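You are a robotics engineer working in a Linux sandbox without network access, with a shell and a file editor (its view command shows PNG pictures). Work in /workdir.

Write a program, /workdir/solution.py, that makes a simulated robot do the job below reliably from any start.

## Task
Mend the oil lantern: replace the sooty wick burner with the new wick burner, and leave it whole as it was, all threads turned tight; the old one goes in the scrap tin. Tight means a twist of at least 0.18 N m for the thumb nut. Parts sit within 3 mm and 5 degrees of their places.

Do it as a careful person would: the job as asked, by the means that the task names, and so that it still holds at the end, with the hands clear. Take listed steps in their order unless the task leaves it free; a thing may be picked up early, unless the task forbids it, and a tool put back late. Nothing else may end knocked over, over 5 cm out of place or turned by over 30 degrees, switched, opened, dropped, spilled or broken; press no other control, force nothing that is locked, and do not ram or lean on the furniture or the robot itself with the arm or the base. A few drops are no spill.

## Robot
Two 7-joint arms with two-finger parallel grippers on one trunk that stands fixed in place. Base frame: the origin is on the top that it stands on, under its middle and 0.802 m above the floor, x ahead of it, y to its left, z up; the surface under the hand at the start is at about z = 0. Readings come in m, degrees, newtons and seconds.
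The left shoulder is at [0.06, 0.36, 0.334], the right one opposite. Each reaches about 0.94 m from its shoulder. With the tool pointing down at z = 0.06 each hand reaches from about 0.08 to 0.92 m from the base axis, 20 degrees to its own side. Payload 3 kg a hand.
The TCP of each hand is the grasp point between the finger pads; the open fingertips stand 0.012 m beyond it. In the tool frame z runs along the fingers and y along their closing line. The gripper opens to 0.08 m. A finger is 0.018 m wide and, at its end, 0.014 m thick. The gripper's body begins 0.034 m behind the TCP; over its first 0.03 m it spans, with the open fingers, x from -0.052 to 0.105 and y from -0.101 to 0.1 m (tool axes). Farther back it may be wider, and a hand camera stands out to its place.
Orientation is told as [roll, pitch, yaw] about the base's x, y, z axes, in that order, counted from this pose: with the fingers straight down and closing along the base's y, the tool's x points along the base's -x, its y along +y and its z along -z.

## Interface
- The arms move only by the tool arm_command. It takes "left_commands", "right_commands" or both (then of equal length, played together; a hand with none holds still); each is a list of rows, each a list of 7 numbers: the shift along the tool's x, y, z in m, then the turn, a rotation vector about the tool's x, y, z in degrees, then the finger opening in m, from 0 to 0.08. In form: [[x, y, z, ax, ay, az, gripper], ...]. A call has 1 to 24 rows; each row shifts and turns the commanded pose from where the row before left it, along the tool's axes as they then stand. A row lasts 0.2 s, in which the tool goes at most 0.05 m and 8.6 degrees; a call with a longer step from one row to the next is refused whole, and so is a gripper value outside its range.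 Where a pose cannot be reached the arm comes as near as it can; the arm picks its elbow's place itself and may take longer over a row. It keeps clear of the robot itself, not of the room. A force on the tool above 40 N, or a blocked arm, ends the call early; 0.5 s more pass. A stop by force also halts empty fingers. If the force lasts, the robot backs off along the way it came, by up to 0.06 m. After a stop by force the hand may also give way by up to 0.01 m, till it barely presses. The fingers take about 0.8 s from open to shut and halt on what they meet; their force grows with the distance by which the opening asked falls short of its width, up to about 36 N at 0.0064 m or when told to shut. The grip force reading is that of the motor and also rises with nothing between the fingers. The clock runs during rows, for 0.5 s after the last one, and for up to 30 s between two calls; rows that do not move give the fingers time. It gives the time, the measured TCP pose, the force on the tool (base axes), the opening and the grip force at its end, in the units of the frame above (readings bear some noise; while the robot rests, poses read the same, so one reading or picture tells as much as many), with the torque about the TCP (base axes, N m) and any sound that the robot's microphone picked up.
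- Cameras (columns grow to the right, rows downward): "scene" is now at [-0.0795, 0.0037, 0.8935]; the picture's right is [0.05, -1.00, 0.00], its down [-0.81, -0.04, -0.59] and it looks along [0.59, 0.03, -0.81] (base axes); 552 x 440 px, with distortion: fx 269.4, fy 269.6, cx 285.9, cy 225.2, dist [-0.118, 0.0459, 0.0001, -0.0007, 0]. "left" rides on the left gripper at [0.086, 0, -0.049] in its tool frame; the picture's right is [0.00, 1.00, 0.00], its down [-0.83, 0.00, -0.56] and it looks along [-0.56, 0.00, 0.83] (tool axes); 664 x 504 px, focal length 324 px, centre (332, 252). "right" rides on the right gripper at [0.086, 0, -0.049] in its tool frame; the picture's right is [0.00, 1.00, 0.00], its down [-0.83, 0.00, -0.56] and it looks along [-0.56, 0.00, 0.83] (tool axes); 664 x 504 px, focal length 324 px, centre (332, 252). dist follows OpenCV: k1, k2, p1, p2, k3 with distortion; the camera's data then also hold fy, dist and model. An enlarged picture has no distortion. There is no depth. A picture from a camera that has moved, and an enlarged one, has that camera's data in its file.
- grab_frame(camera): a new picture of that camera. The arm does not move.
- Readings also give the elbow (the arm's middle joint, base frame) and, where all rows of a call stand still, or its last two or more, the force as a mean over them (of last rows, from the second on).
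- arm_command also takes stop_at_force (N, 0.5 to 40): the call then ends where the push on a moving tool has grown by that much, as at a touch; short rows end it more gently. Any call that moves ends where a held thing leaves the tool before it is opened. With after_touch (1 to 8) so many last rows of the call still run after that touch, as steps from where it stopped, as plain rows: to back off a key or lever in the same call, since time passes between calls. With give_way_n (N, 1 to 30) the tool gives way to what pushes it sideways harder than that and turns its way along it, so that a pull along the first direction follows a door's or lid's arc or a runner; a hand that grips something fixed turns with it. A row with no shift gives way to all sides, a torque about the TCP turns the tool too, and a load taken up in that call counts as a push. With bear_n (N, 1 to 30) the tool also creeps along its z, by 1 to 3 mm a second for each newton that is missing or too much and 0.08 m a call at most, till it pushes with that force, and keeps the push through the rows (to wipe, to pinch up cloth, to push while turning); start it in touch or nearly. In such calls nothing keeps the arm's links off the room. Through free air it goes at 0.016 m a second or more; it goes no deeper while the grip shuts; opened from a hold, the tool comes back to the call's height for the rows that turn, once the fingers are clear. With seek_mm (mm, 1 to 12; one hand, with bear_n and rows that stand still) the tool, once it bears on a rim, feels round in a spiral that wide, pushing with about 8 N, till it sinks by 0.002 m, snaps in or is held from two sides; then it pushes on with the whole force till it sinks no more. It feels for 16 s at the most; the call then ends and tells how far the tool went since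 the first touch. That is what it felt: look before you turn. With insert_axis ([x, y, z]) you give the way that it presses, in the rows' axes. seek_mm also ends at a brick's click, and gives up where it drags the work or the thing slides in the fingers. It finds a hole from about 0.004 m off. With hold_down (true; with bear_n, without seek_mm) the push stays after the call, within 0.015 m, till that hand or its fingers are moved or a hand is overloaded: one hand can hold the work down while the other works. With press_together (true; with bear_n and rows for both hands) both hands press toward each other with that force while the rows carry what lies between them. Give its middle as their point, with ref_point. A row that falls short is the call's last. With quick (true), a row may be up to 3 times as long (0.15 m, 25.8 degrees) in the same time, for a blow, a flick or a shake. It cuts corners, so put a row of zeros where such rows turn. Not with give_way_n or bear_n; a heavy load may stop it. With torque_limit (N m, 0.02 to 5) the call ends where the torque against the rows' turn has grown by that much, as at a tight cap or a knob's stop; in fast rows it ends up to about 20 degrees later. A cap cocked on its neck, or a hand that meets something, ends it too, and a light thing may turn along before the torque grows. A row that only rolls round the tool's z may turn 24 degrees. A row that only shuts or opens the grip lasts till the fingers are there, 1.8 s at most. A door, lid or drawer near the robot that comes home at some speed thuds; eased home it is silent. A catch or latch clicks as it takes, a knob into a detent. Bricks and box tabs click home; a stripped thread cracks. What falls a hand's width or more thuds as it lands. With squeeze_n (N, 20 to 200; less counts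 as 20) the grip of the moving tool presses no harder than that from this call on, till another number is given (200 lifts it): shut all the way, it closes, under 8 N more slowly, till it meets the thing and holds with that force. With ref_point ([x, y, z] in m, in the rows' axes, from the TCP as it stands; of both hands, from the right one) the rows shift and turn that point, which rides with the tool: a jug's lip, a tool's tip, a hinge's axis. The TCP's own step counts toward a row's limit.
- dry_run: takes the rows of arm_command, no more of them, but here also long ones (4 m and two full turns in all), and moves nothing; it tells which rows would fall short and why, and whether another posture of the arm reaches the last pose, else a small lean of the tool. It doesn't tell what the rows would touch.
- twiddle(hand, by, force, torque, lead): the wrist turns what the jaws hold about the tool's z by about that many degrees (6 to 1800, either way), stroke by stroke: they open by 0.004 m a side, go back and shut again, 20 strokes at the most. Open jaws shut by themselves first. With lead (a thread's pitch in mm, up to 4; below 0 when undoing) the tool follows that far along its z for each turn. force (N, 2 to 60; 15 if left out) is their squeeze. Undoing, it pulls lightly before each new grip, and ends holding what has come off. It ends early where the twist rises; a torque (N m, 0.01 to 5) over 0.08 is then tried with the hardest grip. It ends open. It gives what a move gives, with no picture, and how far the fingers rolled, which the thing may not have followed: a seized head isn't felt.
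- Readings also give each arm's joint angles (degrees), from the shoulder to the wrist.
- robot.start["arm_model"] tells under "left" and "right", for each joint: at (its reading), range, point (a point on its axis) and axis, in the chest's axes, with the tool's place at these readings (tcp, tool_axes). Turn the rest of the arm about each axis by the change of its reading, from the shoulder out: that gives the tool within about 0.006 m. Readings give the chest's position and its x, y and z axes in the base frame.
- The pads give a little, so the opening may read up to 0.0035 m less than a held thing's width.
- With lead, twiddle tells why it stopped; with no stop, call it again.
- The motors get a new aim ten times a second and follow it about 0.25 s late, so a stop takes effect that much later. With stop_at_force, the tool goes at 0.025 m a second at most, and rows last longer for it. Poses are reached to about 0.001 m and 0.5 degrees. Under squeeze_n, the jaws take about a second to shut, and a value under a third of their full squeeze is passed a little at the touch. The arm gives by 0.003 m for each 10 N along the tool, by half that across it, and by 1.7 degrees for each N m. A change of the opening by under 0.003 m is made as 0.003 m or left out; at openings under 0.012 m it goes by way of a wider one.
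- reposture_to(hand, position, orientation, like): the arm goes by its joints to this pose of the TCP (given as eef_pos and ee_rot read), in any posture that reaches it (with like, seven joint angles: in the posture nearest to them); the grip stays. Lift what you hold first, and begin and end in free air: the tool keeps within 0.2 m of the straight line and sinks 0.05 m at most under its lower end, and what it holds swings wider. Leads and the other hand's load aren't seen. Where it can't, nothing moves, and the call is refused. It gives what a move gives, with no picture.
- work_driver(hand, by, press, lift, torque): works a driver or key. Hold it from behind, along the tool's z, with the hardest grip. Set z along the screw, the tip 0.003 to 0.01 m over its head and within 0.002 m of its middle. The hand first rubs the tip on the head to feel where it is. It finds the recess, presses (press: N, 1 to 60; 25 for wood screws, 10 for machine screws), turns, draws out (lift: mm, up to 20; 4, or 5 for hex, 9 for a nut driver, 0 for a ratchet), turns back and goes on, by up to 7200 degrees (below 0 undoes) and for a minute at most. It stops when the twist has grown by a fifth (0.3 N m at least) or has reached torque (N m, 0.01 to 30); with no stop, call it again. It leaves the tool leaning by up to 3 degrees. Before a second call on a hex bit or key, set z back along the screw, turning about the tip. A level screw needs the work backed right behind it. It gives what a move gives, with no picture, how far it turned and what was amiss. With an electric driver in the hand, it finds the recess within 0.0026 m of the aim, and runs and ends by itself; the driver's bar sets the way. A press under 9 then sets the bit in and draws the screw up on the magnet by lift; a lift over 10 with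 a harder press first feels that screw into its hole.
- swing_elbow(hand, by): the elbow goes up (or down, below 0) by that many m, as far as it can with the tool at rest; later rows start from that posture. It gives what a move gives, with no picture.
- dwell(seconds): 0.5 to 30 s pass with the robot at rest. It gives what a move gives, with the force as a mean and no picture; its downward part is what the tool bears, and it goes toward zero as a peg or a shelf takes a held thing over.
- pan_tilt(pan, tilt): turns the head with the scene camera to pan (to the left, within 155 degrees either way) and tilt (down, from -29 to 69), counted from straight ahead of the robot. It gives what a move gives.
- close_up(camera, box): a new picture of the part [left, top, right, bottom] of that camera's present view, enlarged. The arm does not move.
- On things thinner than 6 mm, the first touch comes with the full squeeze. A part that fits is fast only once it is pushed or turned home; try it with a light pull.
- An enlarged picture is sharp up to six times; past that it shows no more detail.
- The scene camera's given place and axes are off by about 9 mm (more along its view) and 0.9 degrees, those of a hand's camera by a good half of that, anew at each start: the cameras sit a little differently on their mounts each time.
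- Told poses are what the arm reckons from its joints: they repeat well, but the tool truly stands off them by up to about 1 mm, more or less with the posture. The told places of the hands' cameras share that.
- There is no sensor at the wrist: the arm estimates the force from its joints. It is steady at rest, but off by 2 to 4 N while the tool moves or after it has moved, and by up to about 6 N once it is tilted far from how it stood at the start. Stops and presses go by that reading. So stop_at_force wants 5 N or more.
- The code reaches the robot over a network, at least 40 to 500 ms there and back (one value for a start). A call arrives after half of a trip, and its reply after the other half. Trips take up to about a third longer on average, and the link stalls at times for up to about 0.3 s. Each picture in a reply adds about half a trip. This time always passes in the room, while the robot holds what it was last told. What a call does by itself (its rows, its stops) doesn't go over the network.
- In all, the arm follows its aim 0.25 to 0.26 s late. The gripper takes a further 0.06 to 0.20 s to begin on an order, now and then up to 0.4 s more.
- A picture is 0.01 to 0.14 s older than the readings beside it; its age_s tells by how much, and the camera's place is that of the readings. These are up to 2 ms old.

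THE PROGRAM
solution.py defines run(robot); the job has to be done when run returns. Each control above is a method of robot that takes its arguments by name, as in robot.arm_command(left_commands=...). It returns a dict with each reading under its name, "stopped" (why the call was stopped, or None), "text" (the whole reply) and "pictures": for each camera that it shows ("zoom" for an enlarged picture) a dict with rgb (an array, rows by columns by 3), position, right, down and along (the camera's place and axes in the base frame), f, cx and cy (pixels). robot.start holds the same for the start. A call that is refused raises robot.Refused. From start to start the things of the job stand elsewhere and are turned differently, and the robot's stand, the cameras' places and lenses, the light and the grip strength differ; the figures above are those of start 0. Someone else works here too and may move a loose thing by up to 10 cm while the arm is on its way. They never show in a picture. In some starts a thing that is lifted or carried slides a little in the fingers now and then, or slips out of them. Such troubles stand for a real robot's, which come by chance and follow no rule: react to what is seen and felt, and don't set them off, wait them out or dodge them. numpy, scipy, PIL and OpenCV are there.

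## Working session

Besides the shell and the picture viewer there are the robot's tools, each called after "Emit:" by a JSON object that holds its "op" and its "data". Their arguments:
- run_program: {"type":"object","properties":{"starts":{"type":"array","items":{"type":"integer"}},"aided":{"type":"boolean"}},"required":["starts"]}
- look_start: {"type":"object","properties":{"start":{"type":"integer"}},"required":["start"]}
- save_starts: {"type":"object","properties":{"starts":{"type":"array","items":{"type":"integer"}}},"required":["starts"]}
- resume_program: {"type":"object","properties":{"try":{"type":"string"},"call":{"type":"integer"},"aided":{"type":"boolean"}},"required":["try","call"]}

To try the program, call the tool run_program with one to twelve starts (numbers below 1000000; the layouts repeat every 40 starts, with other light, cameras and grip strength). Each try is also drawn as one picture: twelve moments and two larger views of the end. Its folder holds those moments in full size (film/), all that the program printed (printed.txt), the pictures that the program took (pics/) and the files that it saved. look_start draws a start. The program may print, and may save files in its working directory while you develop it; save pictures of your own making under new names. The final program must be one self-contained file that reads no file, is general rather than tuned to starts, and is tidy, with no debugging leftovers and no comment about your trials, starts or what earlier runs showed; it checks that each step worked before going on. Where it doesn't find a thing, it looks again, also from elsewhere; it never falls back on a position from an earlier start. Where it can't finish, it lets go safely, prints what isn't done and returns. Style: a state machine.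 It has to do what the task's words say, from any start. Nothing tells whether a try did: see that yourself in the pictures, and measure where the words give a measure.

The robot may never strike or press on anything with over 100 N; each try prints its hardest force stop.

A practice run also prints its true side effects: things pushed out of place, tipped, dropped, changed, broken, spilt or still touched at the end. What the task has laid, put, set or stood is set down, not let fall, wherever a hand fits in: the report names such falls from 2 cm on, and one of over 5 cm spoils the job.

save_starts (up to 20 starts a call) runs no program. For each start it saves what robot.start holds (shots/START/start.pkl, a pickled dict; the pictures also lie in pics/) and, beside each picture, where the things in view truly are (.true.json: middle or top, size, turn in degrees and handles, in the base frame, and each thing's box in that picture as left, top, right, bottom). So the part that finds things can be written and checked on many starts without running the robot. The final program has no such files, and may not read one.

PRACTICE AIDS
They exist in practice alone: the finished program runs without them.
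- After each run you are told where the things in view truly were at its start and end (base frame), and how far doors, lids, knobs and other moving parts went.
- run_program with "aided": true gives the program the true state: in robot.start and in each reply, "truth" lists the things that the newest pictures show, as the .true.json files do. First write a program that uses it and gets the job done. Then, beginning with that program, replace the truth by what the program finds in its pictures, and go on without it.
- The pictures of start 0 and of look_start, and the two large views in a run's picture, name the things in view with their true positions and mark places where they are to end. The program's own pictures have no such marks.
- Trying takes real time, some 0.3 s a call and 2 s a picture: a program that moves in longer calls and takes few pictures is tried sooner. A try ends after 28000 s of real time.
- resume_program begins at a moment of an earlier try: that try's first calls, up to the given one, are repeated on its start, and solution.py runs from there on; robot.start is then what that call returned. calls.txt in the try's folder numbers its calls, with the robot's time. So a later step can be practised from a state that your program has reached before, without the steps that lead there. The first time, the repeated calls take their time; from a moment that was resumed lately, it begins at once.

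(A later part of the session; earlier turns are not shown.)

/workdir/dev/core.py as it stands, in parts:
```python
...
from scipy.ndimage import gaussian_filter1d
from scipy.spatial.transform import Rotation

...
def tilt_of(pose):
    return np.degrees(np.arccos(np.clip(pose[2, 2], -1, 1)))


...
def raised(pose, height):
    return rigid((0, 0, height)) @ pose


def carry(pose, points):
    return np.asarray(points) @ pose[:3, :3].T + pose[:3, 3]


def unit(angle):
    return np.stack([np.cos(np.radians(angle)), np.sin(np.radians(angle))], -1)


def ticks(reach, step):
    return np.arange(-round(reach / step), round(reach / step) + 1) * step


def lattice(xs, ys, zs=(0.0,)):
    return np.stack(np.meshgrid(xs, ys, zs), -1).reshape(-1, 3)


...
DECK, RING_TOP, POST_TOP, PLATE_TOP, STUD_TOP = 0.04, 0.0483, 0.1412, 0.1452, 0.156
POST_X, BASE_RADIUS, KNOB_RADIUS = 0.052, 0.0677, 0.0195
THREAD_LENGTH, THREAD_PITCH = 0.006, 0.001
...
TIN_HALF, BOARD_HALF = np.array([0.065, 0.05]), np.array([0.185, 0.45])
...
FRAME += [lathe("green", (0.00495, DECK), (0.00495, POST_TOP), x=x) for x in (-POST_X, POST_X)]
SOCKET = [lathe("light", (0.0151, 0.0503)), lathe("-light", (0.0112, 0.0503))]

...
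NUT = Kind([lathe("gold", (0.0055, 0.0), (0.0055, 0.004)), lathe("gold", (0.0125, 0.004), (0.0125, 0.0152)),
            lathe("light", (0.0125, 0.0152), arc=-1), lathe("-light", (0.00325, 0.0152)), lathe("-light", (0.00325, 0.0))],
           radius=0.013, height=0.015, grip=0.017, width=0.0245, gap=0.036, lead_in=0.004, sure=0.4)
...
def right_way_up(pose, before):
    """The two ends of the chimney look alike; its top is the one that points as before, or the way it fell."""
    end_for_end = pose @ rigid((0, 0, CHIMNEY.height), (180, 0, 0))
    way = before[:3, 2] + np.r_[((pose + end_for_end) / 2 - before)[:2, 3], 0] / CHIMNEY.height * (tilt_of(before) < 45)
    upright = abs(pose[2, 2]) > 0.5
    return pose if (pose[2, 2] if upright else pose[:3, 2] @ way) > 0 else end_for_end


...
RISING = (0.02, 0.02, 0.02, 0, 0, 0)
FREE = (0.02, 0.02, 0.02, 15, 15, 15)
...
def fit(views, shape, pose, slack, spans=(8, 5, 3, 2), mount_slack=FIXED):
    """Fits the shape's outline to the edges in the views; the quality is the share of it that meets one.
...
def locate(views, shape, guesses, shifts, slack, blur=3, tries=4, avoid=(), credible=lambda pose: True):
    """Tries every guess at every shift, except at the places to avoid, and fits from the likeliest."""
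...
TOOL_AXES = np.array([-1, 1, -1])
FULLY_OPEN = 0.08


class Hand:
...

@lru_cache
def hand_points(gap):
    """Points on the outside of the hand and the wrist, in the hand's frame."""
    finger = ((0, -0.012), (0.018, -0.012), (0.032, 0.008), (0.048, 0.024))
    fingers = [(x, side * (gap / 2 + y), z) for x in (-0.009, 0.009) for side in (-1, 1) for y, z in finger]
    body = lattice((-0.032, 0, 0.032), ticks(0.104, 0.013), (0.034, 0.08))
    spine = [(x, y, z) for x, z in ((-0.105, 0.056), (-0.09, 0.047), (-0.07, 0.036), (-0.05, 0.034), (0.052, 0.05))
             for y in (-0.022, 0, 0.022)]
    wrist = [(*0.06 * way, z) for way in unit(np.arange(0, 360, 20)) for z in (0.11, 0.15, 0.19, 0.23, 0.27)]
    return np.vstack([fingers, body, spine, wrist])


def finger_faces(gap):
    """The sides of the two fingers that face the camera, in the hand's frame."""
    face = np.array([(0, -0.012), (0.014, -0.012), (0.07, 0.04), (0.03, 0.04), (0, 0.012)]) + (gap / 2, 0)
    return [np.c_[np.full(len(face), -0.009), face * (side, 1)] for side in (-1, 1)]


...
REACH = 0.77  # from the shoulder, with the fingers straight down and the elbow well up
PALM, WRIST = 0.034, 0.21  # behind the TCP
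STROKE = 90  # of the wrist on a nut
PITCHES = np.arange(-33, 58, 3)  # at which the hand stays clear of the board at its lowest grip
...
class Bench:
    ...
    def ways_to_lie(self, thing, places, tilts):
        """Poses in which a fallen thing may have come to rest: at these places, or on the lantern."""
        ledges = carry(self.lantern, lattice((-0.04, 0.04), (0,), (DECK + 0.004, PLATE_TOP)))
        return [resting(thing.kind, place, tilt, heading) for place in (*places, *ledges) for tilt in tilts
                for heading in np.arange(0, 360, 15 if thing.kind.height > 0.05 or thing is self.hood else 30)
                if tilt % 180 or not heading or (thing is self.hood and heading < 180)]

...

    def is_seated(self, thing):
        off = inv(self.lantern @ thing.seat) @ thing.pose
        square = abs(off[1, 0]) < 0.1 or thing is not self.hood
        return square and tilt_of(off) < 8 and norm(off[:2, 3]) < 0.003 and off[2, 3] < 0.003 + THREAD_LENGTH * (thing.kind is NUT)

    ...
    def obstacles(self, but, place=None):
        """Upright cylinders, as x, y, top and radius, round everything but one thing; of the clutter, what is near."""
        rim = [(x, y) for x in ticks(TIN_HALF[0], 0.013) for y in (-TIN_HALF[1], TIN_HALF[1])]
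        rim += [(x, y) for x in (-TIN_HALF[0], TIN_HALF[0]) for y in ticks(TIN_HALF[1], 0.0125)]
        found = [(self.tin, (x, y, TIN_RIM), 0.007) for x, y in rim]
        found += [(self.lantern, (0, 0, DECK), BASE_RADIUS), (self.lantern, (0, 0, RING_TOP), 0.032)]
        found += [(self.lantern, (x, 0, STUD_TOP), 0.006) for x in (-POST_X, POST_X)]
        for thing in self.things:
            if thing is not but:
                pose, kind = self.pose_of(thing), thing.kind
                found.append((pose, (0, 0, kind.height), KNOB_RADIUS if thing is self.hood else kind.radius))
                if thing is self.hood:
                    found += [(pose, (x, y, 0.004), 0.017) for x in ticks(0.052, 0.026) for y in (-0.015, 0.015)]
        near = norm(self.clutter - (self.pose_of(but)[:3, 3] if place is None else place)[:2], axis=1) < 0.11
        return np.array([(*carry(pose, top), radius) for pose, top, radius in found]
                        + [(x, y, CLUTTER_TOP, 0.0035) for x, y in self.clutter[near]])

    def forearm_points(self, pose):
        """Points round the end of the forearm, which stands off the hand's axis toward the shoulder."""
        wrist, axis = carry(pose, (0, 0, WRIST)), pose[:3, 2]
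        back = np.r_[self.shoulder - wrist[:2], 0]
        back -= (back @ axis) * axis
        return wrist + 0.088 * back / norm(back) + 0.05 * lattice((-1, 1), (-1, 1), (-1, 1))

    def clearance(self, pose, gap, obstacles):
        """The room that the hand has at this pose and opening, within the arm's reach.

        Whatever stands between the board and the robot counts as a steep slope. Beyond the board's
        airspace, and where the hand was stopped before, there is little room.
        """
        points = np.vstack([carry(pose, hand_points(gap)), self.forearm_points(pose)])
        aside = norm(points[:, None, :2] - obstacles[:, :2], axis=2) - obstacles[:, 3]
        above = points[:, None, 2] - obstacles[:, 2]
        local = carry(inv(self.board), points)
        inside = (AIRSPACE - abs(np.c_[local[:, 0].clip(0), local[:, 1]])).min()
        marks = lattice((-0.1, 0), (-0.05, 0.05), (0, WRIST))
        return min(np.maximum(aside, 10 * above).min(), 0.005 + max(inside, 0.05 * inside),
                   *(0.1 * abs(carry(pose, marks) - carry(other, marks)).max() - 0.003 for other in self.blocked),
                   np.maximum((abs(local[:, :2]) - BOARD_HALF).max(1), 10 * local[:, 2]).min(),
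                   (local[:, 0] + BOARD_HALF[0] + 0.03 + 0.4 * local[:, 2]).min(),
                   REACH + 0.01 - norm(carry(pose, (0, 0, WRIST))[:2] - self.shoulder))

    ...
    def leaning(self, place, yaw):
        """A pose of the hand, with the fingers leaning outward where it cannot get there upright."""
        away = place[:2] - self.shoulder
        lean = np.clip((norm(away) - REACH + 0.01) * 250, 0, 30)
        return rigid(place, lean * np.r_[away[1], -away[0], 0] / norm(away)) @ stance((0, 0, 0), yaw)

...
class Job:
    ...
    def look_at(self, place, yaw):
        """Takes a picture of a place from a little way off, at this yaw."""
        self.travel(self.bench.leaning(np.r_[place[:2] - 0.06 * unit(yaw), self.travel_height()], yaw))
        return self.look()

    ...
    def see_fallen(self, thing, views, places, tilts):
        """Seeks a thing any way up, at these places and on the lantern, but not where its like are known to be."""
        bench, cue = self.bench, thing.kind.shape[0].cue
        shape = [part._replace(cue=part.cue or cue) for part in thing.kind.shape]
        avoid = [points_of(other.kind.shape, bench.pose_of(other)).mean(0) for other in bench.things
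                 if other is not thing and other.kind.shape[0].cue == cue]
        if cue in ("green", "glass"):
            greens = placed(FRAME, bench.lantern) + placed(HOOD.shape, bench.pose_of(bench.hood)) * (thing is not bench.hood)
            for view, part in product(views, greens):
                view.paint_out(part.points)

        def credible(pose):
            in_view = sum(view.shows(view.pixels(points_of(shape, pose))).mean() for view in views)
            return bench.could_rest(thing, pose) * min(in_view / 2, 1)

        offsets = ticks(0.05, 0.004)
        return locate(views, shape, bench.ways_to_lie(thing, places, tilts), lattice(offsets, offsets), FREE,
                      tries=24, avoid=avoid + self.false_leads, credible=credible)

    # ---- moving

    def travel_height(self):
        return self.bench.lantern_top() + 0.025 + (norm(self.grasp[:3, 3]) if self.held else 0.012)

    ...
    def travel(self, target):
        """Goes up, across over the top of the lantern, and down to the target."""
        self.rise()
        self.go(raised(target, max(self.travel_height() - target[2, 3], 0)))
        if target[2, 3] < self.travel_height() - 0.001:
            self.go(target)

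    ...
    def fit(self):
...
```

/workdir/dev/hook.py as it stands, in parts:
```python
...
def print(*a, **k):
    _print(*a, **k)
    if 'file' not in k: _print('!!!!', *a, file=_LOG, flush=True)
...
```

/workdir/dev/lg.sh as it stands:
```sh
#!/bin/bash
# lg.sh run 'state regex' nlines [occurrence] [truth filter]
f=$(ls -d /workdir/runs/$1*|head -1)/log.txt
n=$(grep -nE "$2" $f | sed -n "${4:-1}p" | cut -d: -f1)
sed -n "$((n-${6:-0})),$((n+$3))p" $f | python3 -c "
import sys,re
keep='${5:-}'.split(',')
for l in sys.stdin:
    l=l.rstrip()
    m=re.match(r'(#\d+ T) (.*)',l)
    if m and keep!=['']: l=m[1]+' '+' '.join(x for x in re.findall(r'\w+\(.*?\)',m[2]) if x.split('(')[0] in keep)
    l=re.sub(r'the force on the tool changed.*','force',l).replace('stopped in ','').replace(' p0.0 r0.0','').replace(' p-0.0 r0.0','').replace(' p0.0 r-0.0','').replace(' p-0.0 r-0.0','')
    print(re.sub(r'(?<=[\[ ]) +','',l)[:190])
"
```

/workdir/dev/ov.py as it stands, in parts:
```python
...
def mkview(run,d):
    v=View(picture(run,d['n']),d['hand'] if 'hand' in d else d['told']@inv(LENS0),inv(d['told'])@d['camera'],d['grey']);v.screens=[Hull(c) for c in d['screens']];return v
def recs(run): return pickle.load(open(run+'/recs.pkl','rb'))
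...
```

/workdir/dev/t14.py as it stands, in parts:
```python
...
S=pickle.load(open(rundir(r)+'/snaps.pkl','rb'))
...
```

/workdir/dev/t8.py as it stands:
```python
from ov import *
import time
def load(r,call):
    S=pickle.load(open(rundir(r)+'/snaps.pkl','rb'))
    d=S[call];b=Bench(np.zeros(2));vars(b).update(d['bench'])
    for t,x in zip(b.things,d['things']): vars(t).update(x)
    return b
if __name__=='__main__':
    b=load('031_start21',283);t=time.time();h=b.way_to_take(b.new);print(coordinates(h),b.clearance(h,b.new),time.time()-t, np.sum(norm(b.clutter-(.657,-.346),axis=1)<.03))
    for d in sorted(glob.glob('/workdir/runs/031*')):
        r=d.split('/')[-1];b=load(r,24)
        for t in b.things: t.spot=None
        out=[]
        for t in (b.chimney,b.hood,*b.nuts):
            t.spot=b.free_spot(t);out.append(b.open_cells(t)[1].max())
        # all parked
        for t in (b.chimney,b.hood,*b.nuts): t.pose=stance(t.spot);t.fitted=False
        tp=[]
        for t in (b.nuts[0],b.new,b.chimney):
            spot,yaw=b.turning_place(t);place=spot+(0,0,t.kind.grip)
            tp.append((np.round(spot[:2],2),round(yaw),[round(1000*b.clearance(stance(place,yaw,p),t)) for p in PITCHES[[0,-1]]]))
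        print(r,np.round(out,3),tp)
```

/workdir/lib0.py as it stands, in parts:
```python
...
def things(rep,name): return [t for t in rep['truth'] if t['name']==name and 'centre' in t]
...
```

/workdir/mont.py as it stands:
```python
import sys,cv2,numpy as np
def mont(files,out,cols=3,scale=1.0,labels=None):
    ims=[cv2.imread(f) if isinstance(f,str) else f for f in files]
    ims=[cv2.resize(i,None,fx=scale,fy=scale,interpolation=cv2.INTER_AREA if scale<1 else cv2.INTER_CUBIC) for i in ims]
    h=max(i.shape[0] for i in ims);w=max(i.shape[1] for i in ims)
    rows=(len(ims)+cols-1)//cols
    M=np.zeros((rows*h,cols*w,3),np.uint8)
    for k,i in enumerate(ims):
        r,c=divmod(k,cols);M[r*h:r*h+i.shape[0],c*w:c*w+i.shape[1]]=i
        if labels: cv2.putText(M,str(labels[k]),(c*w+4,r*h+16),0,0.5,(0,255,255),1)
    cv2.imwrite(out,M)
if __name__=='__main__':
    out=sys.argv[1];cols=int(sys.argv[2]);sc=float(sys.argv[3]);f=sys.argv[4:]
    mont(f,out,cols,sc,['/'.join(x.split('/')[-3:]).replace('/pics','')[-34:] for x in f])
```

```bash
cd /workdir/dev; N=14 python3 rc.py 038_start4 038_start5 038_start8 | cut -c1-170; ./lg.sh 038_start7 'second thumb nut slipped' 34 1 n,L 12
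```

```text
--- 038_start4
TESTDROP first thumb nut 0.6981493353231774
UNSCREW: the first thumb nut slipped out of the fingers #117 at [570, -129, 250]
    [41] q0.54 7.0s tilt174 head-67 mid[ 570. -129. 173.] T n(570,-130,161 y-58) n(535,-32,155 y109)
   RETRIEVE@124
   STAND_UP@129
    [42] q0.74 4.1s tilt90 head-29 mid[ 612. -494. 22.] T n(612,-495,6 y-119 t90) n(535,-32,155 y110)
   RETRIEVE@143
   STAND_UP@150
    [43] q0.83 4.7s tilt2 head44 mid[ 615. -545. 18.] T n(615,-545,10 y15) n(535,-32,155 y110)
PARK: the hood slipped out of the fingers #271 at [544, -196, 220]
    [80] q0.74 14.6s tilt109 head-138 mid[ 478. -170. 30.] T hd(482,-167,-1 y132 t110)
   RETRIEVE@278
   STAND_UP@287
    [81] q0.75 10.8s tilt109 head-82 mid[ 517. -357. 31.] T hd(517,-352,-1 y-172 t110)
--- 038_start5
TESTDROP first thumb nut 0.5277673662966477
UNSCREW: the first thumb nut slipped out of the fingers #123 at [568, -106, 243]
    [43] q0.91 6.8s tilt0 head-55 mid[ 569. -106. 169.] T n(569,-106,161 y114) n(543,-5,155 y105)
TESTDROP chimney 0.6873281104299384
FIT: the chimney slipped out of the fingers #341 at [555, -49, 282]
    [108] q0.20 25.0s tilt178 head-21 mid[556. -52. 99.] T ch(554,-51,50 y108)
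    [109] q0.31 53.0s tilt90 head173 mid[314. 17. 42.] T ch(554,-51,50 y108)
   #362 HUNT  J15,-15,45,151,11,42,14  stopped in row 13 : the force on the tool passed its l
HUNT: the hand was stopped on its way #364 at [261, 48, 204]
    [110] q0.23 23.8s tilt2 head95 mid[555. -51. 99.] T ch(554,-51,50 y108)
TESTDROP second thumb nut 0.3759521609021932
FIT: the second thumb nut slipped out of the fingers #583 at [539, -6, 248]
    [160] q0.80 3.7s tilt90 head-111 mid[536. -25. 168.] T n(575,-103,155 y171) n(537,-25,150 y160 t90)
   RETRIEVE@591
--- 038_start8
TESTDROP first thumb nut 0.9670669312110493
UNSCREW: the first thumb nut slipped out of the fingers #117 at [571, -106, 261]
    [41] q0.92 7.0s tilt1 head-55 mid[ 572. -106. 169.] T n(573,-106,161 y-91) n(593,-4,155 y79)
TESTDROP new burner 0.8892863739758774
FIT: the new burner slipped out of the fingers #314 at [582, -50, 216]
    [100] q0.66 6.4s tilt25 head-44 mid[587. -55. 78.] T new(587,-55,47 y-10 t25)
   RETRIEVE@321
RETRIEVE: the hand was stopped on its way #326 at [594, -66, 157]
    [101] q0.62 6.5s tilt26 head-42 mid[587. -55. 78.] T new(587,-55,47 y-9 t25)
   RETRIEVE@333
RETRIEVE: the hand was stopped on its way #337 at [595, -66, 165]
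    [102] q0.53 6.3s tilt25 head-42 mid[587. -55. 78.] T new(587,-55,47 y-9 t25)
   RETRIEVE@345
RETRIEVE: the hand was stopped on its way #350 at [598, -77, 151]
#249 T L(625,-82,10 y49) n(705,-260,10 y107) n(659,-42,161 y-124)
 [89] see_lantern.fit [249] (624.9,-81.6,10.0) y49.1 q0.75 0.1s
#250 465s r 9r (658.4,-42.0,182.2) y4.5 e[-0.1 0. -0.3] [0.1 0. 0.1] F[0.3 2.1 -1.5] Tz-0.04 w24.6/0 J25,32,4,96,-2,52,25
#251 T L(625,-82,10 y49) n(705,-260,10 y107) n(659,-42,165 y-124)
 [90] <genexpr>.fit [251] (624.7,-82.0,10.0) y49.0 q0.82 0.0s
 [91] <genexpr>.fit [251] (624.3,-82.8,14.0) y50.3 q0.48 0.0s
#252 468s r 10r (658.4,-42.0,192.1) y4.5 p-0.0 r0.1 e[-0.4 -0.4 0. ] [-0. 0. 0.] F[0.4 1.6 -2.6] Tz-0.03 w23.7/0 J25,31,4,96,-2,53,25 stop12
#253 470s r 5r (658.2,-42.2,199.7) y4.5 p-0.0 r0.1 e[-0.2 -0.2 -0.2] [0.1 0. 0. ] F[0.6 1.7 -2.9] Tz-0.13 w23.7/0 J24,30,4,96,-2,54,25
#254 471s r 2r (658.1,-42.3,199.6) y4.6 p-0.0 r0.1 e[-0.1 -0.1 -0.1] [0. 0. 0.] F[0.6 1.6 -2.4] Tz-0.13 w45.6/46 J24,30,4,96,-2,54,25
#255 473s r 5r (658.1,-42.3,232.9) y4.6 p-0.0 r0.1 e[0. -0.2 0.2] [-0.1 0. 0. ] F[0.1 1.5 -2.3] Tz-0.12 w45.6/46 J24,28,4,94,-2,58,25
#256 474s r 2r (658.1,-42.4,233.0) y4.5 p-0.0 r0.1 e[0. -0.1 0.1] [-0. 0. 0.] F[0.3 1.5 -2.2] Tz-0.13 w0.0/0 J24,28,4,94,-2,58,25
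TESTDROP second thumb nut 0.1851367794069343
!!!! UNSCREW: the second thumb nut slipped out of the fingers
== NEXT_TASK second thumb nut t=474 call 256
#257 476s r 2r (658.1,-42.5,233.1) y4.5 p0.0 r0.1 e[0. 0. 0.] [0. 0. 0.] F[0.1 1.4 -2.2] Tz-0.13 w36.0/36 J24,28,4,94,-2,58,25
== HUNT second thumb nut t=476 call 257
#258 479s r 13r (625.3,7.6,227.2) y-57.0 e[-0.2 0.6 -0.4] [-0.2 -0.4 -0.1] F[1.6 -0.6 -0.8] Tz-0.03 w36.0/36 J37,28,-4,95,2,57,89
#259 T L(625,-82,10 y49) n(705,-260,10 y107) n(659,-43,161 y-140)
#260 484s r 19r (621.8,-90.6,227.2) y53.0 e[-0.4 0.1 -0.2] [-0.1 -0.2 -0.2] F[0.8 2.8 -1.5] Tz-0.02 w36.0/36 J16,19,10,109,-4,52,-24
#261 T L(625,-82,10 y49) n(705,-260,10 y107) n(659,-43,161 y-140)
#262 488s r 19r (715.2,-60.3,227.2) y163.0 e[0.6 0.6 -0.4] [0. -0. 0.1] F[-0.5 1. -0.2] Tz-0.02 w36.0/36 J6,39,26,80,-18,64,-129
#263 T L(625,-82,10 y49) n(705,-260,10 y107) n(659,-43,161 y-140)
 [92] see_fallen.locate [259, 261, 263] (662.7,-48.9,174.1) y214.4 p1.4 r113.0 q0.41 6.6s tilt113 head124 mid[659. -43. 171.]
== RETRIEVE second thumb nut t=488 call 263
#264 503s r 12r (654.0,-35.9,253.7) y103.8 e[0.1 -0.4 0.4] [0.1 -0.1 -0.1] F[0.5 0.4 -1.4] Tz0.09 w36.0/36 J13,28,19,94,-10,60,-70
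#265 506s r 11r (653.9,-35.9,223.7) y103.8 e[0.1 -0.2 -0.4] [0.1 -0.1 -0.1] F[-0.6 0.9 1. ] Tz-0.07 w36.0/36 J13,30,18,95,-10,57,-69 stop8
#266 509s r 14r (654.0,-35.9,173.7) y103.8 e[-0.2 -0.3 0.4] [0.1 -0.1 -0.1] F[0.5 0.6 1.5] Tz0.18 w36.0/36 J14,33,17,97,-12,52,-68 stop8
#267 510s r 2r (653.9,-36.0,173.9) y103.8 p-0.1 r-0.0 e[1.2 1.3 1.1] [0.2 0.4 0. ] F[3.8 3.4 0.4] Tz0.17 w23.9/0 J14,34,17,96,-12,52,-68 sque200
#268 512s r 21r (653.8,-36.1,223.9) y103.8 p-0.1 r-0.0 e[0.7 2.2 -44.8] [0.2 0.4 -0.5] F[1.8 4.4 -1.5] Tz-0.21 w23.9/0 J14,33,17,96,-12,52,-68 stop12 row 6 : force
#269 514s r 5r (653.8,-36.1,173.9) y103.8 p-0.1 r-0.0 e[1.5 3.8 3.7] [0.3 0.4 -0.6] F[2.8 6.6 3.6] Tz-0.19 w23.8/0 J14,33,17,96,-12,52,-68
#270 516s r 5r (653.9,-36.1,173.9) y103.9 p-0.1 r-0.1 e[0.8 3. 4.3] [0. -0.4 -0.4] F[5.8 11. 8.6] Tz-0.08 w23.8/0 J14,33,18,97,-12,52,-68
#271 518s r 5r (653.9,-36.1,173.9) y103.8 p-0.1 r-0.0 e[1.6 1.4 4.1] [-0.1 -0. -0.5] F[8.5 15.1 14.6] Tz-0.06 w23.8/0 J14,33,17,96,-12,52,-68
#272 519s r 2r (653.9,-36.0,173.9) y103.8 p-0.0 r-0.1 e[0.9 0.8 2.5] [0.3 -0.2 -0.1] F[12.1 16.4 18.4] Tz0.13 w23.8/0 J14,33,18,96,-12,52,-68
#273 520s r 2r (653.9,-36.0,173.9) y103.8 p-0.1 r-0.0 e[0.7 0.3 1.4] [0.3 -0.1 -0.2] F[12.8 17.3 19.8] Tz0.19 w23.7/0 J14,33,17,96,-12,52,-68
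!!!! RETRIEVE: the hand was stopped on its way
== NEXT_TASK second thumb nut t=520 call 273
#274 522s r 10r (654.6,-35.7,231.3) y104.1 p-0.2 r-0.2 e[-4.5 -8.2 -18.5] [-0.6 0.8 2.3] F[0.2 2.1 -14.1] Tz-0.18 w23.8/0 J13,30,18,95,-11,59,-69
#275 525s r 7r (654.6,-35.7,231.3) y104.1 p-0.2 r-0.2 e[0.5 -0.6 0.6] [-0.2 -0.4 -0.2] F[-0.3 0.9 -14.1] Tz0.0 w23.8/0 J13,29,19,95,-10,57,-69
== STAND_UP second thumb nut t=525 call 275
#276 531s r 15r (614.8,-242.5,231.5) y24.8 p-12.2 r-0.2 e[-0.7 0.3 0.3] [0.2 -0.3 -0. ] F[0.8 2.4 -11.9] Tz0.03 w23.8/0 J5,6,7,131,4,31,-16
#277 535s r 15r (574.7,-449.0,231.3) y-54.4 p-24.0 r0.0 e[-0.1 -0.1 -0.1] [-0.2 -0. 0.2] F[0.6 2.3 -12.2] Tz-0.12 w23.8/0 J-5,-1,-4,140,-38,28,78
#278 536s r 12r (574.8,-448.9,74.7) y-54.4 p-24.0 r0.0 e[6.9 -0.9 133. ] [-0.9 -0.8 1.6] F[-0.5 1.6 -7.4] Tz-0.05 w23.8/0 J-5,3,-4,140,-43,24,83 row 6 : the force on the tool passed its limi
#279 538s r 7r (574.7,-449.0,231.2) y-54.5 p-24.0 r0.1 e[0.2 -0.1 -1.3] [-0. 0.1 -0.1] F[-1. 2.4 -14.6] Tz-0.06 w23.8/0 J-5,-1,-4,140,-38,29,78
!!!! STAND_UP: the hand was stopped on its way
== NEXT_TASK second thumb nut t=538 call 279
== STAND_UP second thumb nut t=538 call 279
#280 544s r 13r (549.1,-274.8,231.4) y-64.4 p-24.0 r-0.0 e[-0.5 -0.3 -0.3] [-0.1 -0.4 0.1] F[0.3 0.7 -13.8] Tz0.02 w23.8/0 J6,-1,9,138,-35,44,106
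```

View /workdir/runs/038_start4/film/11_1815s.png

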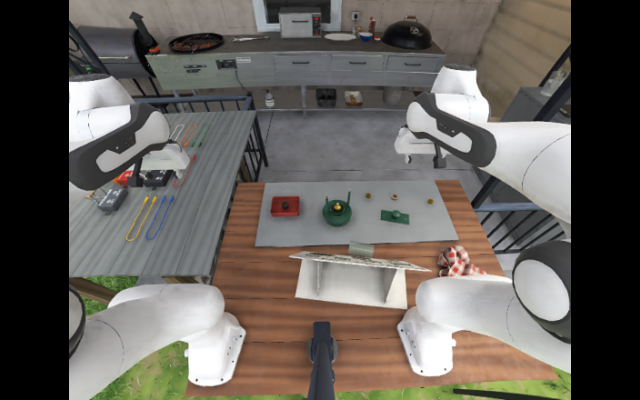

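```bash
cd /workdir/dev; ./lg.sh 038_start8 '== RETRIEVE' 60 1 new,L | grep -v ' T ' | cut -c1-150 | grep -E "RETR|stop|STAND|PICK" | head -40; python3 ov.py 3 1 038_start7/92:0,038_start7/92:1,038_start7/92:2 2>&1 | tail -3; tail -25 ov.py
```

```text
== RETRIEVE new burner t=718 call 321
#325 743s r 11r (594.7,-66.2,126.8) y-53.9 p15.0 r-0.0 e[0.2 0.3 18.6] [-0.4 -0.2 -0.2] F[0.7 0.2 1.5] Tz-0.01 w48.1/48 J29,26,-3,111,22,48,65 stop8 r
!!!! RETRIEVE: the hand was stopped on its way
== RETRIEVE new burner t=761 call 333
#336 778s r 10r (595.2,-65.9,135.0) y127.8 p-15.0 r0.0 e[0.2 0.4 11.2] [-0.1 0.1 0.3] F[0.9 0.4 2.3] Tz0.13 w48.1/48 J10,27,17,111,10,47,-109 stop8 ro
!!!! RETRIEVE: the hand was stopped on its way
== RETRIEVE new burner t=802 call 345
#349 827s r 11r (599.1,-77.7,122.0) y-61.8 p30.0 r0.0 e[-1.5 1. 29.2] [-0.3 -0.1 -0.5] F[-1.8 1.1 5.4] Tz-0.21 w48.1/48 J32,28,-12,109,44,57,54 stop8 
!!!! RETRIEVE: the hand was stopped on its way
== RETRIEVE new burner t=844 call 357
#361 870s r 11r (587.2,-57.4,128.4) y-40.1 e[-0.1 -0.4 -0.4] [0.1 -0.1 0.1] F[-0.4 1.3 1. ] Tz0.1 w48.1/48 J52,28,-23,114,16,40,59 stop8
#362 874s r 14r (587.1,-57.3,78.4) y-40.1 e[-0.3 -0. 1.9] [-0.3 -0.4 -0.4] F[-2.3 0.6 6.3] Tz0.02 w48.1/48 J50,34,-20,114,18,36,58 stop8
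#364 881s r 21r (587.0,-57.1,129.3) y-40.3 p-0.2 r-0.2 e[0.3 -0.3 -1.1] [-0.1 0.5 0.1] F[-0.4 0. -1.6] Tz0.1 w31.1/0 J51,28,-22,114,16,41,60 stop12
    r,items=spec.split('/');run=rundir(r);R=recs(run)
    ^^^^^^^
ValueError: too many values to unpack (expected 2)
    F=[x for x in sorted(glob.glob(f'{run}/pics/*.png'),key=lambda x:int(x.split('/')[-1].split('_')[0])) if not x.split('/')[-1].startswith('000')]
    assert len(ns)==len(F),(len(ns),len(F))
    f=F[ns.index(n)]
    p=json.load(open(f[:-3]+'json'));p['rgb']=cv2.imread(f)[:,:,::-1];return p
def mkview(run,d):
    v=View(picture(run,d['n']),d['hand'] if 'hand' in d else d['told']@inv(LENS0),inv(d['told'])@d['camera'],d['grey']);v.screens=[Hull(c) for c in d['screens']];return v
def recs(run): return pickle.load(open(run+'/recs.pkl','rb'))
def draw(v,shape,pose,scale=2,label=''):
    im=cv2.resize((np.clip(v.rgb*185,0,255)).astype(np.uint8)[:,:,::-1],None,fx=scale,fy=scale,interpolation=cv2.INTER_CUBIC)
    for cue,X,N in v.outline(shape,pose):
        f=v.pixels(carry(pose,X));o,s=v.edges(cue,f,N,2)
        for p,oo,ss in zip(f,o,s):
            cv2.circle(im,tuple(np.round(((p+.5)*scale-.5)*8).astype(int)),12,(0,0,255) if not ss else (255,0,255) if abs(oo)>1.2 else (255,255,0),-1,cv2.LINE_AA,3)
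    cv2.putText(im,label,(8,36),0,1.1,(0,255,255),2)
    return im
if __name__=='__main__':
    ims=[]
    for spec in sys.argv[3:]:
        r,items=spec.split('/');run=rundir(r);R=recs(run)
        for it in items.split(','):
            if it[0]=='p':
                im=cv2.resize(picture(run,int(it[1:]))['rgb'][:,:,::-1].copy(),None,fx=2,fy=2);cv2.putText(im,f'{r} {it}',(8,36),0,1.1,(0,255,255),2);ims.append(im);continue
            i,k=(it.split(':')+['0'])[:2];rec=R[int(i)];d=rec['views'][int(k)]
            ims.append(draw(mkview(run,d),[Part(*p) for p in rec['shape']],rec['pose'],label=f"{r} [{i}] {rec['who']} #{d['n']} q{rec['q']:.2f}"))
    mont(ims,'/workdir/v/m1.png',int(sys.argv[1]),float(sys.argv[2]))
```

```bash
cd /workdir/dev; python3 - <<'EOF'
s=open('core.py').read()
def rep(a,b,n=1):
    global s
    assert s.count(a)==n,(s.count(a),a)
    s=s.replace(a,b)
rep('from scipy.spatial.transform import Rotation','from scipy.spatial import ConvexHull\nfrom scipy.spatial.transform import Rotation')
a=s.index('@lru_cache\ndef hand_points'); b=s.index('def finger_faces')
s=s[:a]+'''@lru_cache
def hand_outside(gap):
    """Points on the outside of the hand and the wrist, and the bounding planes of each part, in the hand's frame."""
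    finger = ((0, PALM), (0, -0.012), (0.018, -0.012), (0.032, 0.008), (0.048, 0.024))
    fingers = [[(x, side * (gap / 2 + y), z) for x in (-0.009, 0.009) for y, z in finger] for side in (-1, 1)]
    body = lattice((-0.032, 0, 0.032), ticks(0.104, 0.013), (PALM, 0.08))
    keel = ((-0.105, 0.08), (-0.105, 0.056), (-0.09, 0.047), (-0.07, 0.036), (-0.05, PALM), (0.052, 0.05), (0.052, 0.08))
    spine = [(x, y, z) for x, z in keel for y in (-0.022, 0, 0.022)]
    wrist = [(*0.06 * way, z) for way in unit(np.arange(0, 360, 20)) for z in (0.11, 0.15, 0.19, 0.23, 0.27)]
    parts = (*fingers, body, spine, wrist)
    return np.vstack(parts), [ConvexHull(part).equations for part in parts]


'''+s[b:]
rep('''FULLY_OPEN = 0.08
''','''FULLY_OPEN = 0.08
PALM, WRIST = 0.034, 0.21  # behind the TCP
''')
rep('''PALM, WRIST = 0.034, 0.21  # behind the TCP
STROKE''','''STROKE''')
rep('''        points = np.vstack([carry(pose, hand_points(gap)), self.forearm_points(pose)])
''','''        points, parts = hand_outside(gap)
        points = np.vstack([carry(pose, points), self.forearm_points(pose)])
        posts = carry(inv(pose) @ self.lantern, POSTS)
''')
rep('''        return min(np.maximum(aside, 10 * above).min(), 0.005 + max(inside, 0.05 * inside),
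''','''        return min(np.maximum(aside, 10 * above).min(), 0.005 + max(inside, 0.05 * inside),
                   *((posts @ planes[:, :3].T + planes[:, 3]).max(1).min() - 0.005 for planes in parts),
''')
rep('''        found += [(self.lantern, (x, 0, STUD_TOP), 0.006) for x in (-POST_X, POST_X)]
''','')
rep('''SOCKET = [''','''POSTS = lattice((-POST_X, POST_X), (0,), np.arange(STUD_TOP - 0.003, DECK, -0.005))
SOCKET = [''')

# look_at stays over the board
rep('''        """Takes a picture of a place from a little way off, at this yaw."""
        self.travel(self.bench.leaning(np.r_[place[:2] - 0.06 * unit(yaw), self.travel_height()], yaw))
''','''        """Takes a picture of a place from a little way off, at this yaw. The hand stays over the board."""
        board = self.bench.board
        spot = carry(inv(board), np.r_[place[:2] - 0.06 * unit(yaw), self.travel_height()])
        spot[:2] = spot[:2].clip(0.03 - BOARD_HALF, BOARD_HALF + (0.04, -0.03))
        self.travel(self.bench.leaning(carry(board, spot), yaw))
''')

# seats
rep('''    def is_seated(self, thing):
        off = inv(self.lantern @ thing.seat) @ thing.pose
''','''    def is_seated(self, thing, pose):
        off = inv(self.lantern @ thing.seat) @ pose
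''')
rep('''        offsets = ticks(0.05, 0.004)
        return locate(views, shape, bench.ways_to_lie(thing, places, tilts), lattice(offsets, offsets), FREE,
                      tries=24, avoid=avoid + self.false_leads, credible=credible)
''','''        offsets = ticks(0.05, 0.004)
        seen = locate(views, shape, bench.ways_to_lie(thing, places, tilts), lattice(offsets, offsets), FREE,
                      tries=24, avoid=avoid + self.false_leads, credible=credible)
        return seen._replace(pose=right_way_up(seen.pose, thing.pose)) if thing is bench.chimney else seen
''')
open('core.py','w').write(s)
EOF
cat > t16.py <<'EOF'
from t8 import *
# seat hypothesis against the general search
for d in sorted(glob.glob('/workdir/runs/03[678]*')):
    r=d.split('/')[-1]; R=recs(d); S=pickle.load(open(d+'/snaps.pkl','rb'))
    for i,rec in enumerate(R):
        if rec['who']!='see_fallen' or len(rec['views'])!=3: continue
        call=max(c for c in S if c<rec['views'][0]['n']); b=load(r,call); thing=b.things[S[call]['tasks'][0][0]]
        if norm((rec['views'][0]['hand']-b.lantern)[:2,3])>0.15: continue
        views=[mkview(d,v) for v in rec['views']]
        seat=b.lantern@raised(thing.seat,THREAD_LENGTH*(thing.kind is NUT))
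        s=fit(views,thing.kind.shape,seat,RISING,(6,4,3,2))
        T=[l for l in open(d+'/log.txt') if l.startswith(f"#{rec['views'][1]['n']} T")][0]
        import re
        key={'first thumb nut':'n','second thumb nut':'n','hood':'hd','chimney':'ch','sooty burner':'old','new burner':'new'}[thing.name]
        print(r,i,thing.name[:7],f"gen q{rec['q']:.2f} t{tilt_of(rec['pose']):.0f} | seat q{s.quality:.2f} off{np.round((s.pose-seat)[:3,3]*1000)} {b.is_seated(thing,s.pose)}",np.round(seat[:3,3]*1000),' '.join(x for x in re.findall(r'\w+\(.*?\)',T) if x.split('(')[0]==key))
EOF
python3 t16.py
```

```text
036_start0 84 chimney gen q0.17 t57 | seat q0.05 off[-1.  1.  2.] True [ 555. -215.   50.] ch(427,-244,-11 y-174 t94)
036_start0 87 chimney gen q0.55 t86 | seat q0.05 off[-1.  2.  1.] True [ 555. -215.   50.] ch(427,-244,-11 y-174 t94)
036_start0 89 chimney gen q0.50 t86 | seat q0.06 off[ 1. -2.  1.] True [ 555. -215.   50.] ch(427,-244,-11 y-174 t94)
036_start0 90 chimney gen q0.51 t86 | seat q0.04 off[-2.  3.  2.] False [ 555. -215.   50.] ch(427,-244,-11 y-174 t94)
036_start0 92 chimney gen q0.48 t86 | seat q0.05 off[ 1. -3.  2.] False [ 555. -215.   50.] ch(427,-244,-11 y-174 t94)
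036_start0 93 chimney gen q0.51 t86 | seat q0.05 off[-1.  0.  3.] False [ 555. -215.   50.] ch(427,-244,-11 y-174 t94)
036_start0 95 chimney gen q0.51 t86 | seat q0.05 off[ 1. -1.  1.] True [ 555. -215.   50.] ch(427,-244,-11 y-174 t94)
036_start0 96 chimney gen q0.52 t86 | seat q0.04 off[-2.  1.  2.] True [ 555. -215.   50.] ch(427,-244,-11 y-174 t94)
036_start0 98 chimney gen q0.53 t86 | seat q0.06 off[ 1. -2.  1.] True [ 555. -215.   50.] ch(427,-244,-11 y-174 t94)
036_start0 99 chimney gen q0.52 t86 | seat q0.03 off[-2.  0.  2.] True [ 555. -215.   50.] ch(427,-244,-11 y-174 t94)
036_start0 101 chimney gen q0.52 t86 | seat q0.06 off[ 1. -1.  0.] True [ 555. -215.   50.] ch(427,-244,-11 y-174 t94)
036_start31 96 chimney gen q0.54 t90 | seat q0.06 off[-2.  1.  4.] False [ 557. -138.   50.] ch(691,-123,4 y-76 t90)
036_start31 151 second  gen q0.83 t3 | seat q0.05 off[ 4. -0.  0.] False [553. -89. 161.] n(565,-192,155 y159) n(717,-134,10 y112)
036_start32 82 chimney gen q0.18 t63 | seat q0.09 off[-2.  1.  2.] True [513. -56.  50.] ch(650,-73,0 y122 t90)
036_start32 83 chimney gen q0.12 t92 | seat q0.07 off[-4.  3.  2.] False [513. -56.  50.] ch(650,-73,0 y122 t90)
036_start32 85 chimney gen q0.49 t90 | seat q0.06 off[-1.  0.  2.] True [513. -56.  50.] ch(650,-73,0 y122 t90)
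036_start33 96 chimney gen q0.48 t1 | seat q0.05 off[-1.  0.  1.] True [584. -54.  50.] ch(565,-164,10 y77)
036_start36 96 chimney gen q0.40 t91 | seat q0.06 off[1. 3. 1.] True [561. -79.  50.] ch(517,-188,8 y160 t90)
036_start36 97 chimney gen q0.41 t179 | seat q0.04 off[-3. -1.  2.] False [561. -79.  50.] ch(491,-261,10 y18)
036_start36 104 chimney gen q0.20 t89 | seat q0.05 off[-1.  0. -1.] True [561. -79.  50.] ch(483,-263,10 y16)
036_start36 105 chimney gen q0.14 t121 | seat q0.11 off[-2. -1.  1.] True [561. -79.  50.] ch(483,-263,10 y16)
036_start36 107 chimney gen q0.45 t179 | seat q0.06 off[-3. -2.  2.] False [561. -79.  50.] ch(483,-263,10 y16)
036_start38 92 chimney gen q0.36 t179 | seat q0.06 off[ 3. -2. -1.] False [623. -45.  50.] ch(573,-189,10 y155)
036_start39 90 new bur gen q0.76 t0 | seat q0.23 off[-1.  2. -3.] True [ 705. -128.   50.] new(591,-147,10 y173)
037_start1 80 second  gen q0.89 t0 | seat q0.89 off[ 0. -0.  0.] True [ 711. -129.  161.] n(763,-358,10 y55) n(711,-129,161 y115)
037_start1 108 sooty b gen q0.79 t1 | seat q0.80 off[-0.  0.  0.] True [ 748. -165.   50.] old(748,-166,50 y145)
037_start1 117 new bur gen q0.66 t1 | seat q0.66 off[-0. -0.  0.] True [ 748. -166.   50.] new(748,-166,50 y120)
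037_start2 43 first t gen q0.88 t1 | seat q0.87 off[1. 0. 0.] True [ 711. -183.  161.] n(711,-183,161 y127) n(748,-86,155 y69)
037_start2 116 second  gen q0.84 t1 | seat q0.05 off[ 3.  2. -1.] False [ 709. -182.  161.] n(745,-419,10 y-37) n(772,-99,155 y53)
037_start2 117 second  gen q0.00 t0 | seat q0.02 off[-0. -1.  1.] True [ 709. -182.  161.] n(745,-419,10 y-37) n(810,-54,155 y50)
037_start2 119 second  gen q0.44 t130 | seat q0.03 off[2. 0. 2.] True [ 709. -182.  161.] n(745,-419,10 y-37) n(810,-54,155 y50)
037_start2 120 second  gen q0.41 t133 | seat q0.03 off[-1. -0.  3.] False [ 709. -182.  161.] n(745,-419,10 y-37) n(810,-54,155 y50)
037_start2 121 second  gen q0.46 t132 | seat q0.00 off[0. 0. 0.] True [ 709. -182.  161.] n(745,-419,10 y-37) n(810,-54,155 y50)
037_start2 122 second  gen q0.47 t129 | seat q0.00 off[ 0.  0. -0.] True [ 709. -182.  161.] n(745,-419,10 y-37) n(810,-54,155 y50)
037_start2 123 second  gen q0.39 t40 | seat q0.04 off[-3.  2.  4.] False [ 709. -182.  161.] n(745,-419,10 y-37) n(810,-54,155 y50)
037_start2 124 second  gen q0.42 t136 | seat q0.00 off[0. 0. 0.] True [ 709. -182.  161.] n(745,-419,10 y-37) n(810,-54,155 y50)
037_start2 125 second  gen q0.49 t131 | seat q0.00 off[0. 0. 0.] True [ 709. -182.  161.] n(745,-419,10 y-37) n(810,-54,155 y50)
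037_start2 126 second  gen q0.42 t133 | seat q0.03 off[ 0. -0.  1.] True [ 709. -182.  161.] n(745,-419,10 y-37) n(810,-54,155 y50)
037_start2 127 second  gen q0.39 t133 | seat q0.00 off[0. 0. 0.] True [ 709. -182.  161.] n(745,-419,10 y-37) n(810,-54,155 y50)
037_start2 128 second  gen q0.43 t128 | seat q0.04 off[-4. -4.  4.] False [ 709. -182.  161.] n(745,-419,10 y-37) n(810,-54,155 y50)
037_start2 129 second  gen q0.41 t132 | seat q0.01 off[-2.  2. -1.] True [ 709. -182.  161.] n(745,-419,10 y-37) n(810,-54,155 y50)
037_start2 130 second  gen q0.43 t124 | seat q0.00 off[0. 0. 0.] True [ 709. -182.  161.] n(745,-419,10 y-37) n(810,-54,155 y50)
037_start2 131 second  gen q0.40 t131 | seat q0.05 off[-3. -2.  3.] False [ 709. -182.  161.] n(745,-419,10 y-37) n(810,-54,155 y50)
037_start2 132 second  gen q0.43 t132 | seat q0.03 off[ 1. -0.  1.] True [ 709. -182.  161.] n(745,-419,10 y-37) n(810,-54,155 y50)
037_start2 133 second  gen q0.42 t122 | seat q0.00 off[0. 0. 0.] True [ 709. -182.  161.] n(745,-419,10 y-37) n(810,-54,155 y50)
037_start3 95 chimney gen q0.15 t91 | seat q0.05 off[ 1. -1.  1.] True [ 671. -105.   50.] ch(505,11,0 y69 t90)
037_start3 120 first t gen q0.84 t1 | seat q0.84 off[-0.  0.  0.] True [ 656. -155.  161.] n(656,-155,161 y176) n(713,-398,10 y64)
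037_start4 43 first t gen q0.94 t0 | seat q0.92 off[-0.  0. -0.] True [ 565. -133.  161.] n(565,-133,161 y160) n(535,-33,155 y107)
037_start4 71 second  gen q0.92 t1 | seat q0.05 off[-0.  4. -1.] False [ 560. -131.  161.] n(700,-259,10 y-179) n(469,-180,155 y-152)
037_start5 43 first t gen q0.88 t0 | seat q0.87 off[-0. -0.  0.] True [ 573. -104.  161.] n(573,-104,161 y165) n(543,-5,155 y107)
037_start6 76 second  gen q0.91 t0 | seat q0.91 off[ 0. -0.  0.] True [647. -31. 161.] n(711,-272,10 y-123) n(648,-31,161 y-50)
037_start6 128 first t gen q0.88 t1 | seat q0.89 off[0. 0. 0.] True [745. -65. 161.] n(745,-65,161 y-103) n(701,-352,10 y-38)
037_start6 177 second  gen q0.90 t0 | seat q0.89 off[-0. -0.  0.] True [653. -27. 161.] n(747,-72,155 y-147) n(653,-28,161 y-18)
037_start7 44 first t gen q0.68 t90 | seat q0.13 off[ 1.  1. -2.] True [ 586. -121.  161.] n(595,-110,150 y145 t90) n(659,-47,155 y46)
037_start7 46 first t gen q0.69 t92 | seat q0.00 off[0. 0. 0.] True [ 586. -121.  161.] n(759,-172,10 y14 t90) n(659,-47,155 y46)
037_start7 94 second  gen q0.40 t113 | seat q0.87 off[ 0. -0.  0.] True [658. -38. 161.] n(559,-508,10 y147) n(659,-38,161 y107)
037_start7 108 new bur gen q0.60 t0 | seat q0.61 off[-0. -1.  1.] True [626. -78.  50.] new(626,-79,50 y-141)
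037_start8 41 first t gen q0.93 t1 | seat q0.91 off[-0.  0.  0.] True [ 572. -105.  161.] n(573,-105,161 y-45) n(594,-3,155 y78)
037_start8 125 new bur gen q0.70 t1 | seat q0.72 off[ 0. -0.  0.] True [617. -96.  50.] new(618,-97,50 y-3)
038_start1 82 second  gen q0.89 t0 | seat q0.89 off[-0. -0.  0.] True [ 713. -129.  161.] n(763,-358,10 y57) n(713,-130,161 y-106)
038_start1 97 sooty b gen q0.81 t1 | seat q0.82 off[ 0. -0.  0.] True [ 689. -176.   50.] old(690,-176,50 y64)
038_start1 106 new bur gen q0.73 t0 | seat q0.72 off[-0.  0.  1.] True [ 689. -176.   50.] new(690,-176,50 y167)
038_start1 157 second  gen q0.70 t3 | seat q0.06 off[ 2.  4. -3.] False [ 714. -131.  161.] n(666,-224,155 y128) n(664,-290,10 y-40)
038_start2 43 first t gen q0.89 t0 | seat q0.88 off[ 0. -1.  0.] True [ 710. -181.  161.] n(710,-182,161 y81) n(749,-86,155 y68)
038_start2 89 second  gen q0.90 t0 | seat q0.91 off[-0. -1.  0.] True [748. -80. 161.] n(765,-329,10 y51) n(748,-81,161 y77)
038_start2 128 first t gen q0.88 t2 | seat q0.04 off[ 0. -4. -1.] False [ 714. -179.  161.] n(706,-237,10 y-114) n(665,-369,10 y70)
038_start3 98 chimney gen q0.26 t0 | seat q0.33 off[ 0. -0. -0.] True [ 669. -101.   50.] ch(669,-102,50 y73)
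038_start3 110 first t gen q0.89 t1 | seat q0.88 off[ 0.  0. -0.] True [ 656. -152.  161.] n(655,-152,161 y0) n(714,-399,10 y61)
038_start4 41 first t gen q0.54 t174 | seat q0.92 off[1. 0. 0.] True [ 569. -130.  161.] n(570,-130,161 y-58) n(535,-32,155 y109)
038_start4 80 hood gen q0.74 t109 | seat q0.05 off[ 1. -2.  3.] True [552. -78. 151.] hd(482,-167,-1 y132 t110)
038_start4 101 chimney gen q0.13 t93 | seat q0.04 off[-2. -2.  1.] True [552. -78.  50.] ch(402,-210,4 y-39 t89)
038_start5 43 first t gen q0.91 t0 | seat q0.90 off[-0. -0. -0.] True [ 569. -106.  161.] n(569,-106,161 y114) n(543,-5,155 y105)
038_start5 108 chimney gen q0.20 t178 | seat q0.28 off[ 0.  0. -0.] True [554. -52.  50.] ch(554,-51,50 y108)
038_start5 110 chimney gen q0.23 t2 | seat q0.31 off[ 0.  0. -0.] True [554. -52.  50.] ch(554,-51,50 y108)
038_start5 160 second  gen q0.80 t90 | seat q0.04 off[1. 0. 2.] True [540.  -6. 161.] n(575,-103,155 y171) n(537,-25,150 y160 t90)
038_start6 80 second  gen q0.92 t1 | seat q0.91 off[ 0. -0.  0.] True [645. -30. 161.] n(710,-272,10 y58) n(646,-31,161 y89)
038_start6 122 first t gen q0.89 t1 | seat q0.88 off[0. 0. 0.] True [ 632. -134.  161.] n(633,-134,161 y-171) n(610,-352,10 y72)
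038_start6 164 second  gen q0.74 t90 | seat q0.10 off[ 0.  1. -2.] True [647. -38. 161.] n(633,-141,155 y149) n(639,-49,150 y134 t90)
038_start7 44 first t gen q0.90 t1 | seat q0.89 off[ 0. -0.  0.] True [ 587. -122.  161.] n(588,-122,161 y54) n(659,-47,155 y46)
038_start7 92 second  gen q0.41 t113 | seat q0.84 off[-1.  0. -0.] True [659. -42. 161.] n(705,-260,10 y107) n(659,-43,161 y-140)
038_start8 41 first t gen q0.92 t1 | seat q0.93 off[1. 0. 0.] True [ 571. -106.  161.] n(573,-106,161 y-91) n(593,-4,155 y79)
038_start8 100 new bur gen q0.66 t25 | seat q0.28 off[ 3. -3.  4.] False [582. -50.  50.] new(587,-55,47 y-10 t25)
038_start8 101 new bur gen q0.62 t26 | seat q0.28 off[-0. -2.  0.] True [582. -50.  50.] new(587,-55,47 y-9 t25)
038_start8 102 new bur gen q0.53 t25 | seat q0.25 off[ 1. -2.  1.] True [582. -50.  50.] new(587,-55,47 y-9 t25)
038_start8 103 new bur gen q0.63 t25 | seat q0.31 off[ 2. -4.  5.] False [582. -50.  50.] new(587,-57,47 y-7 t25)
```

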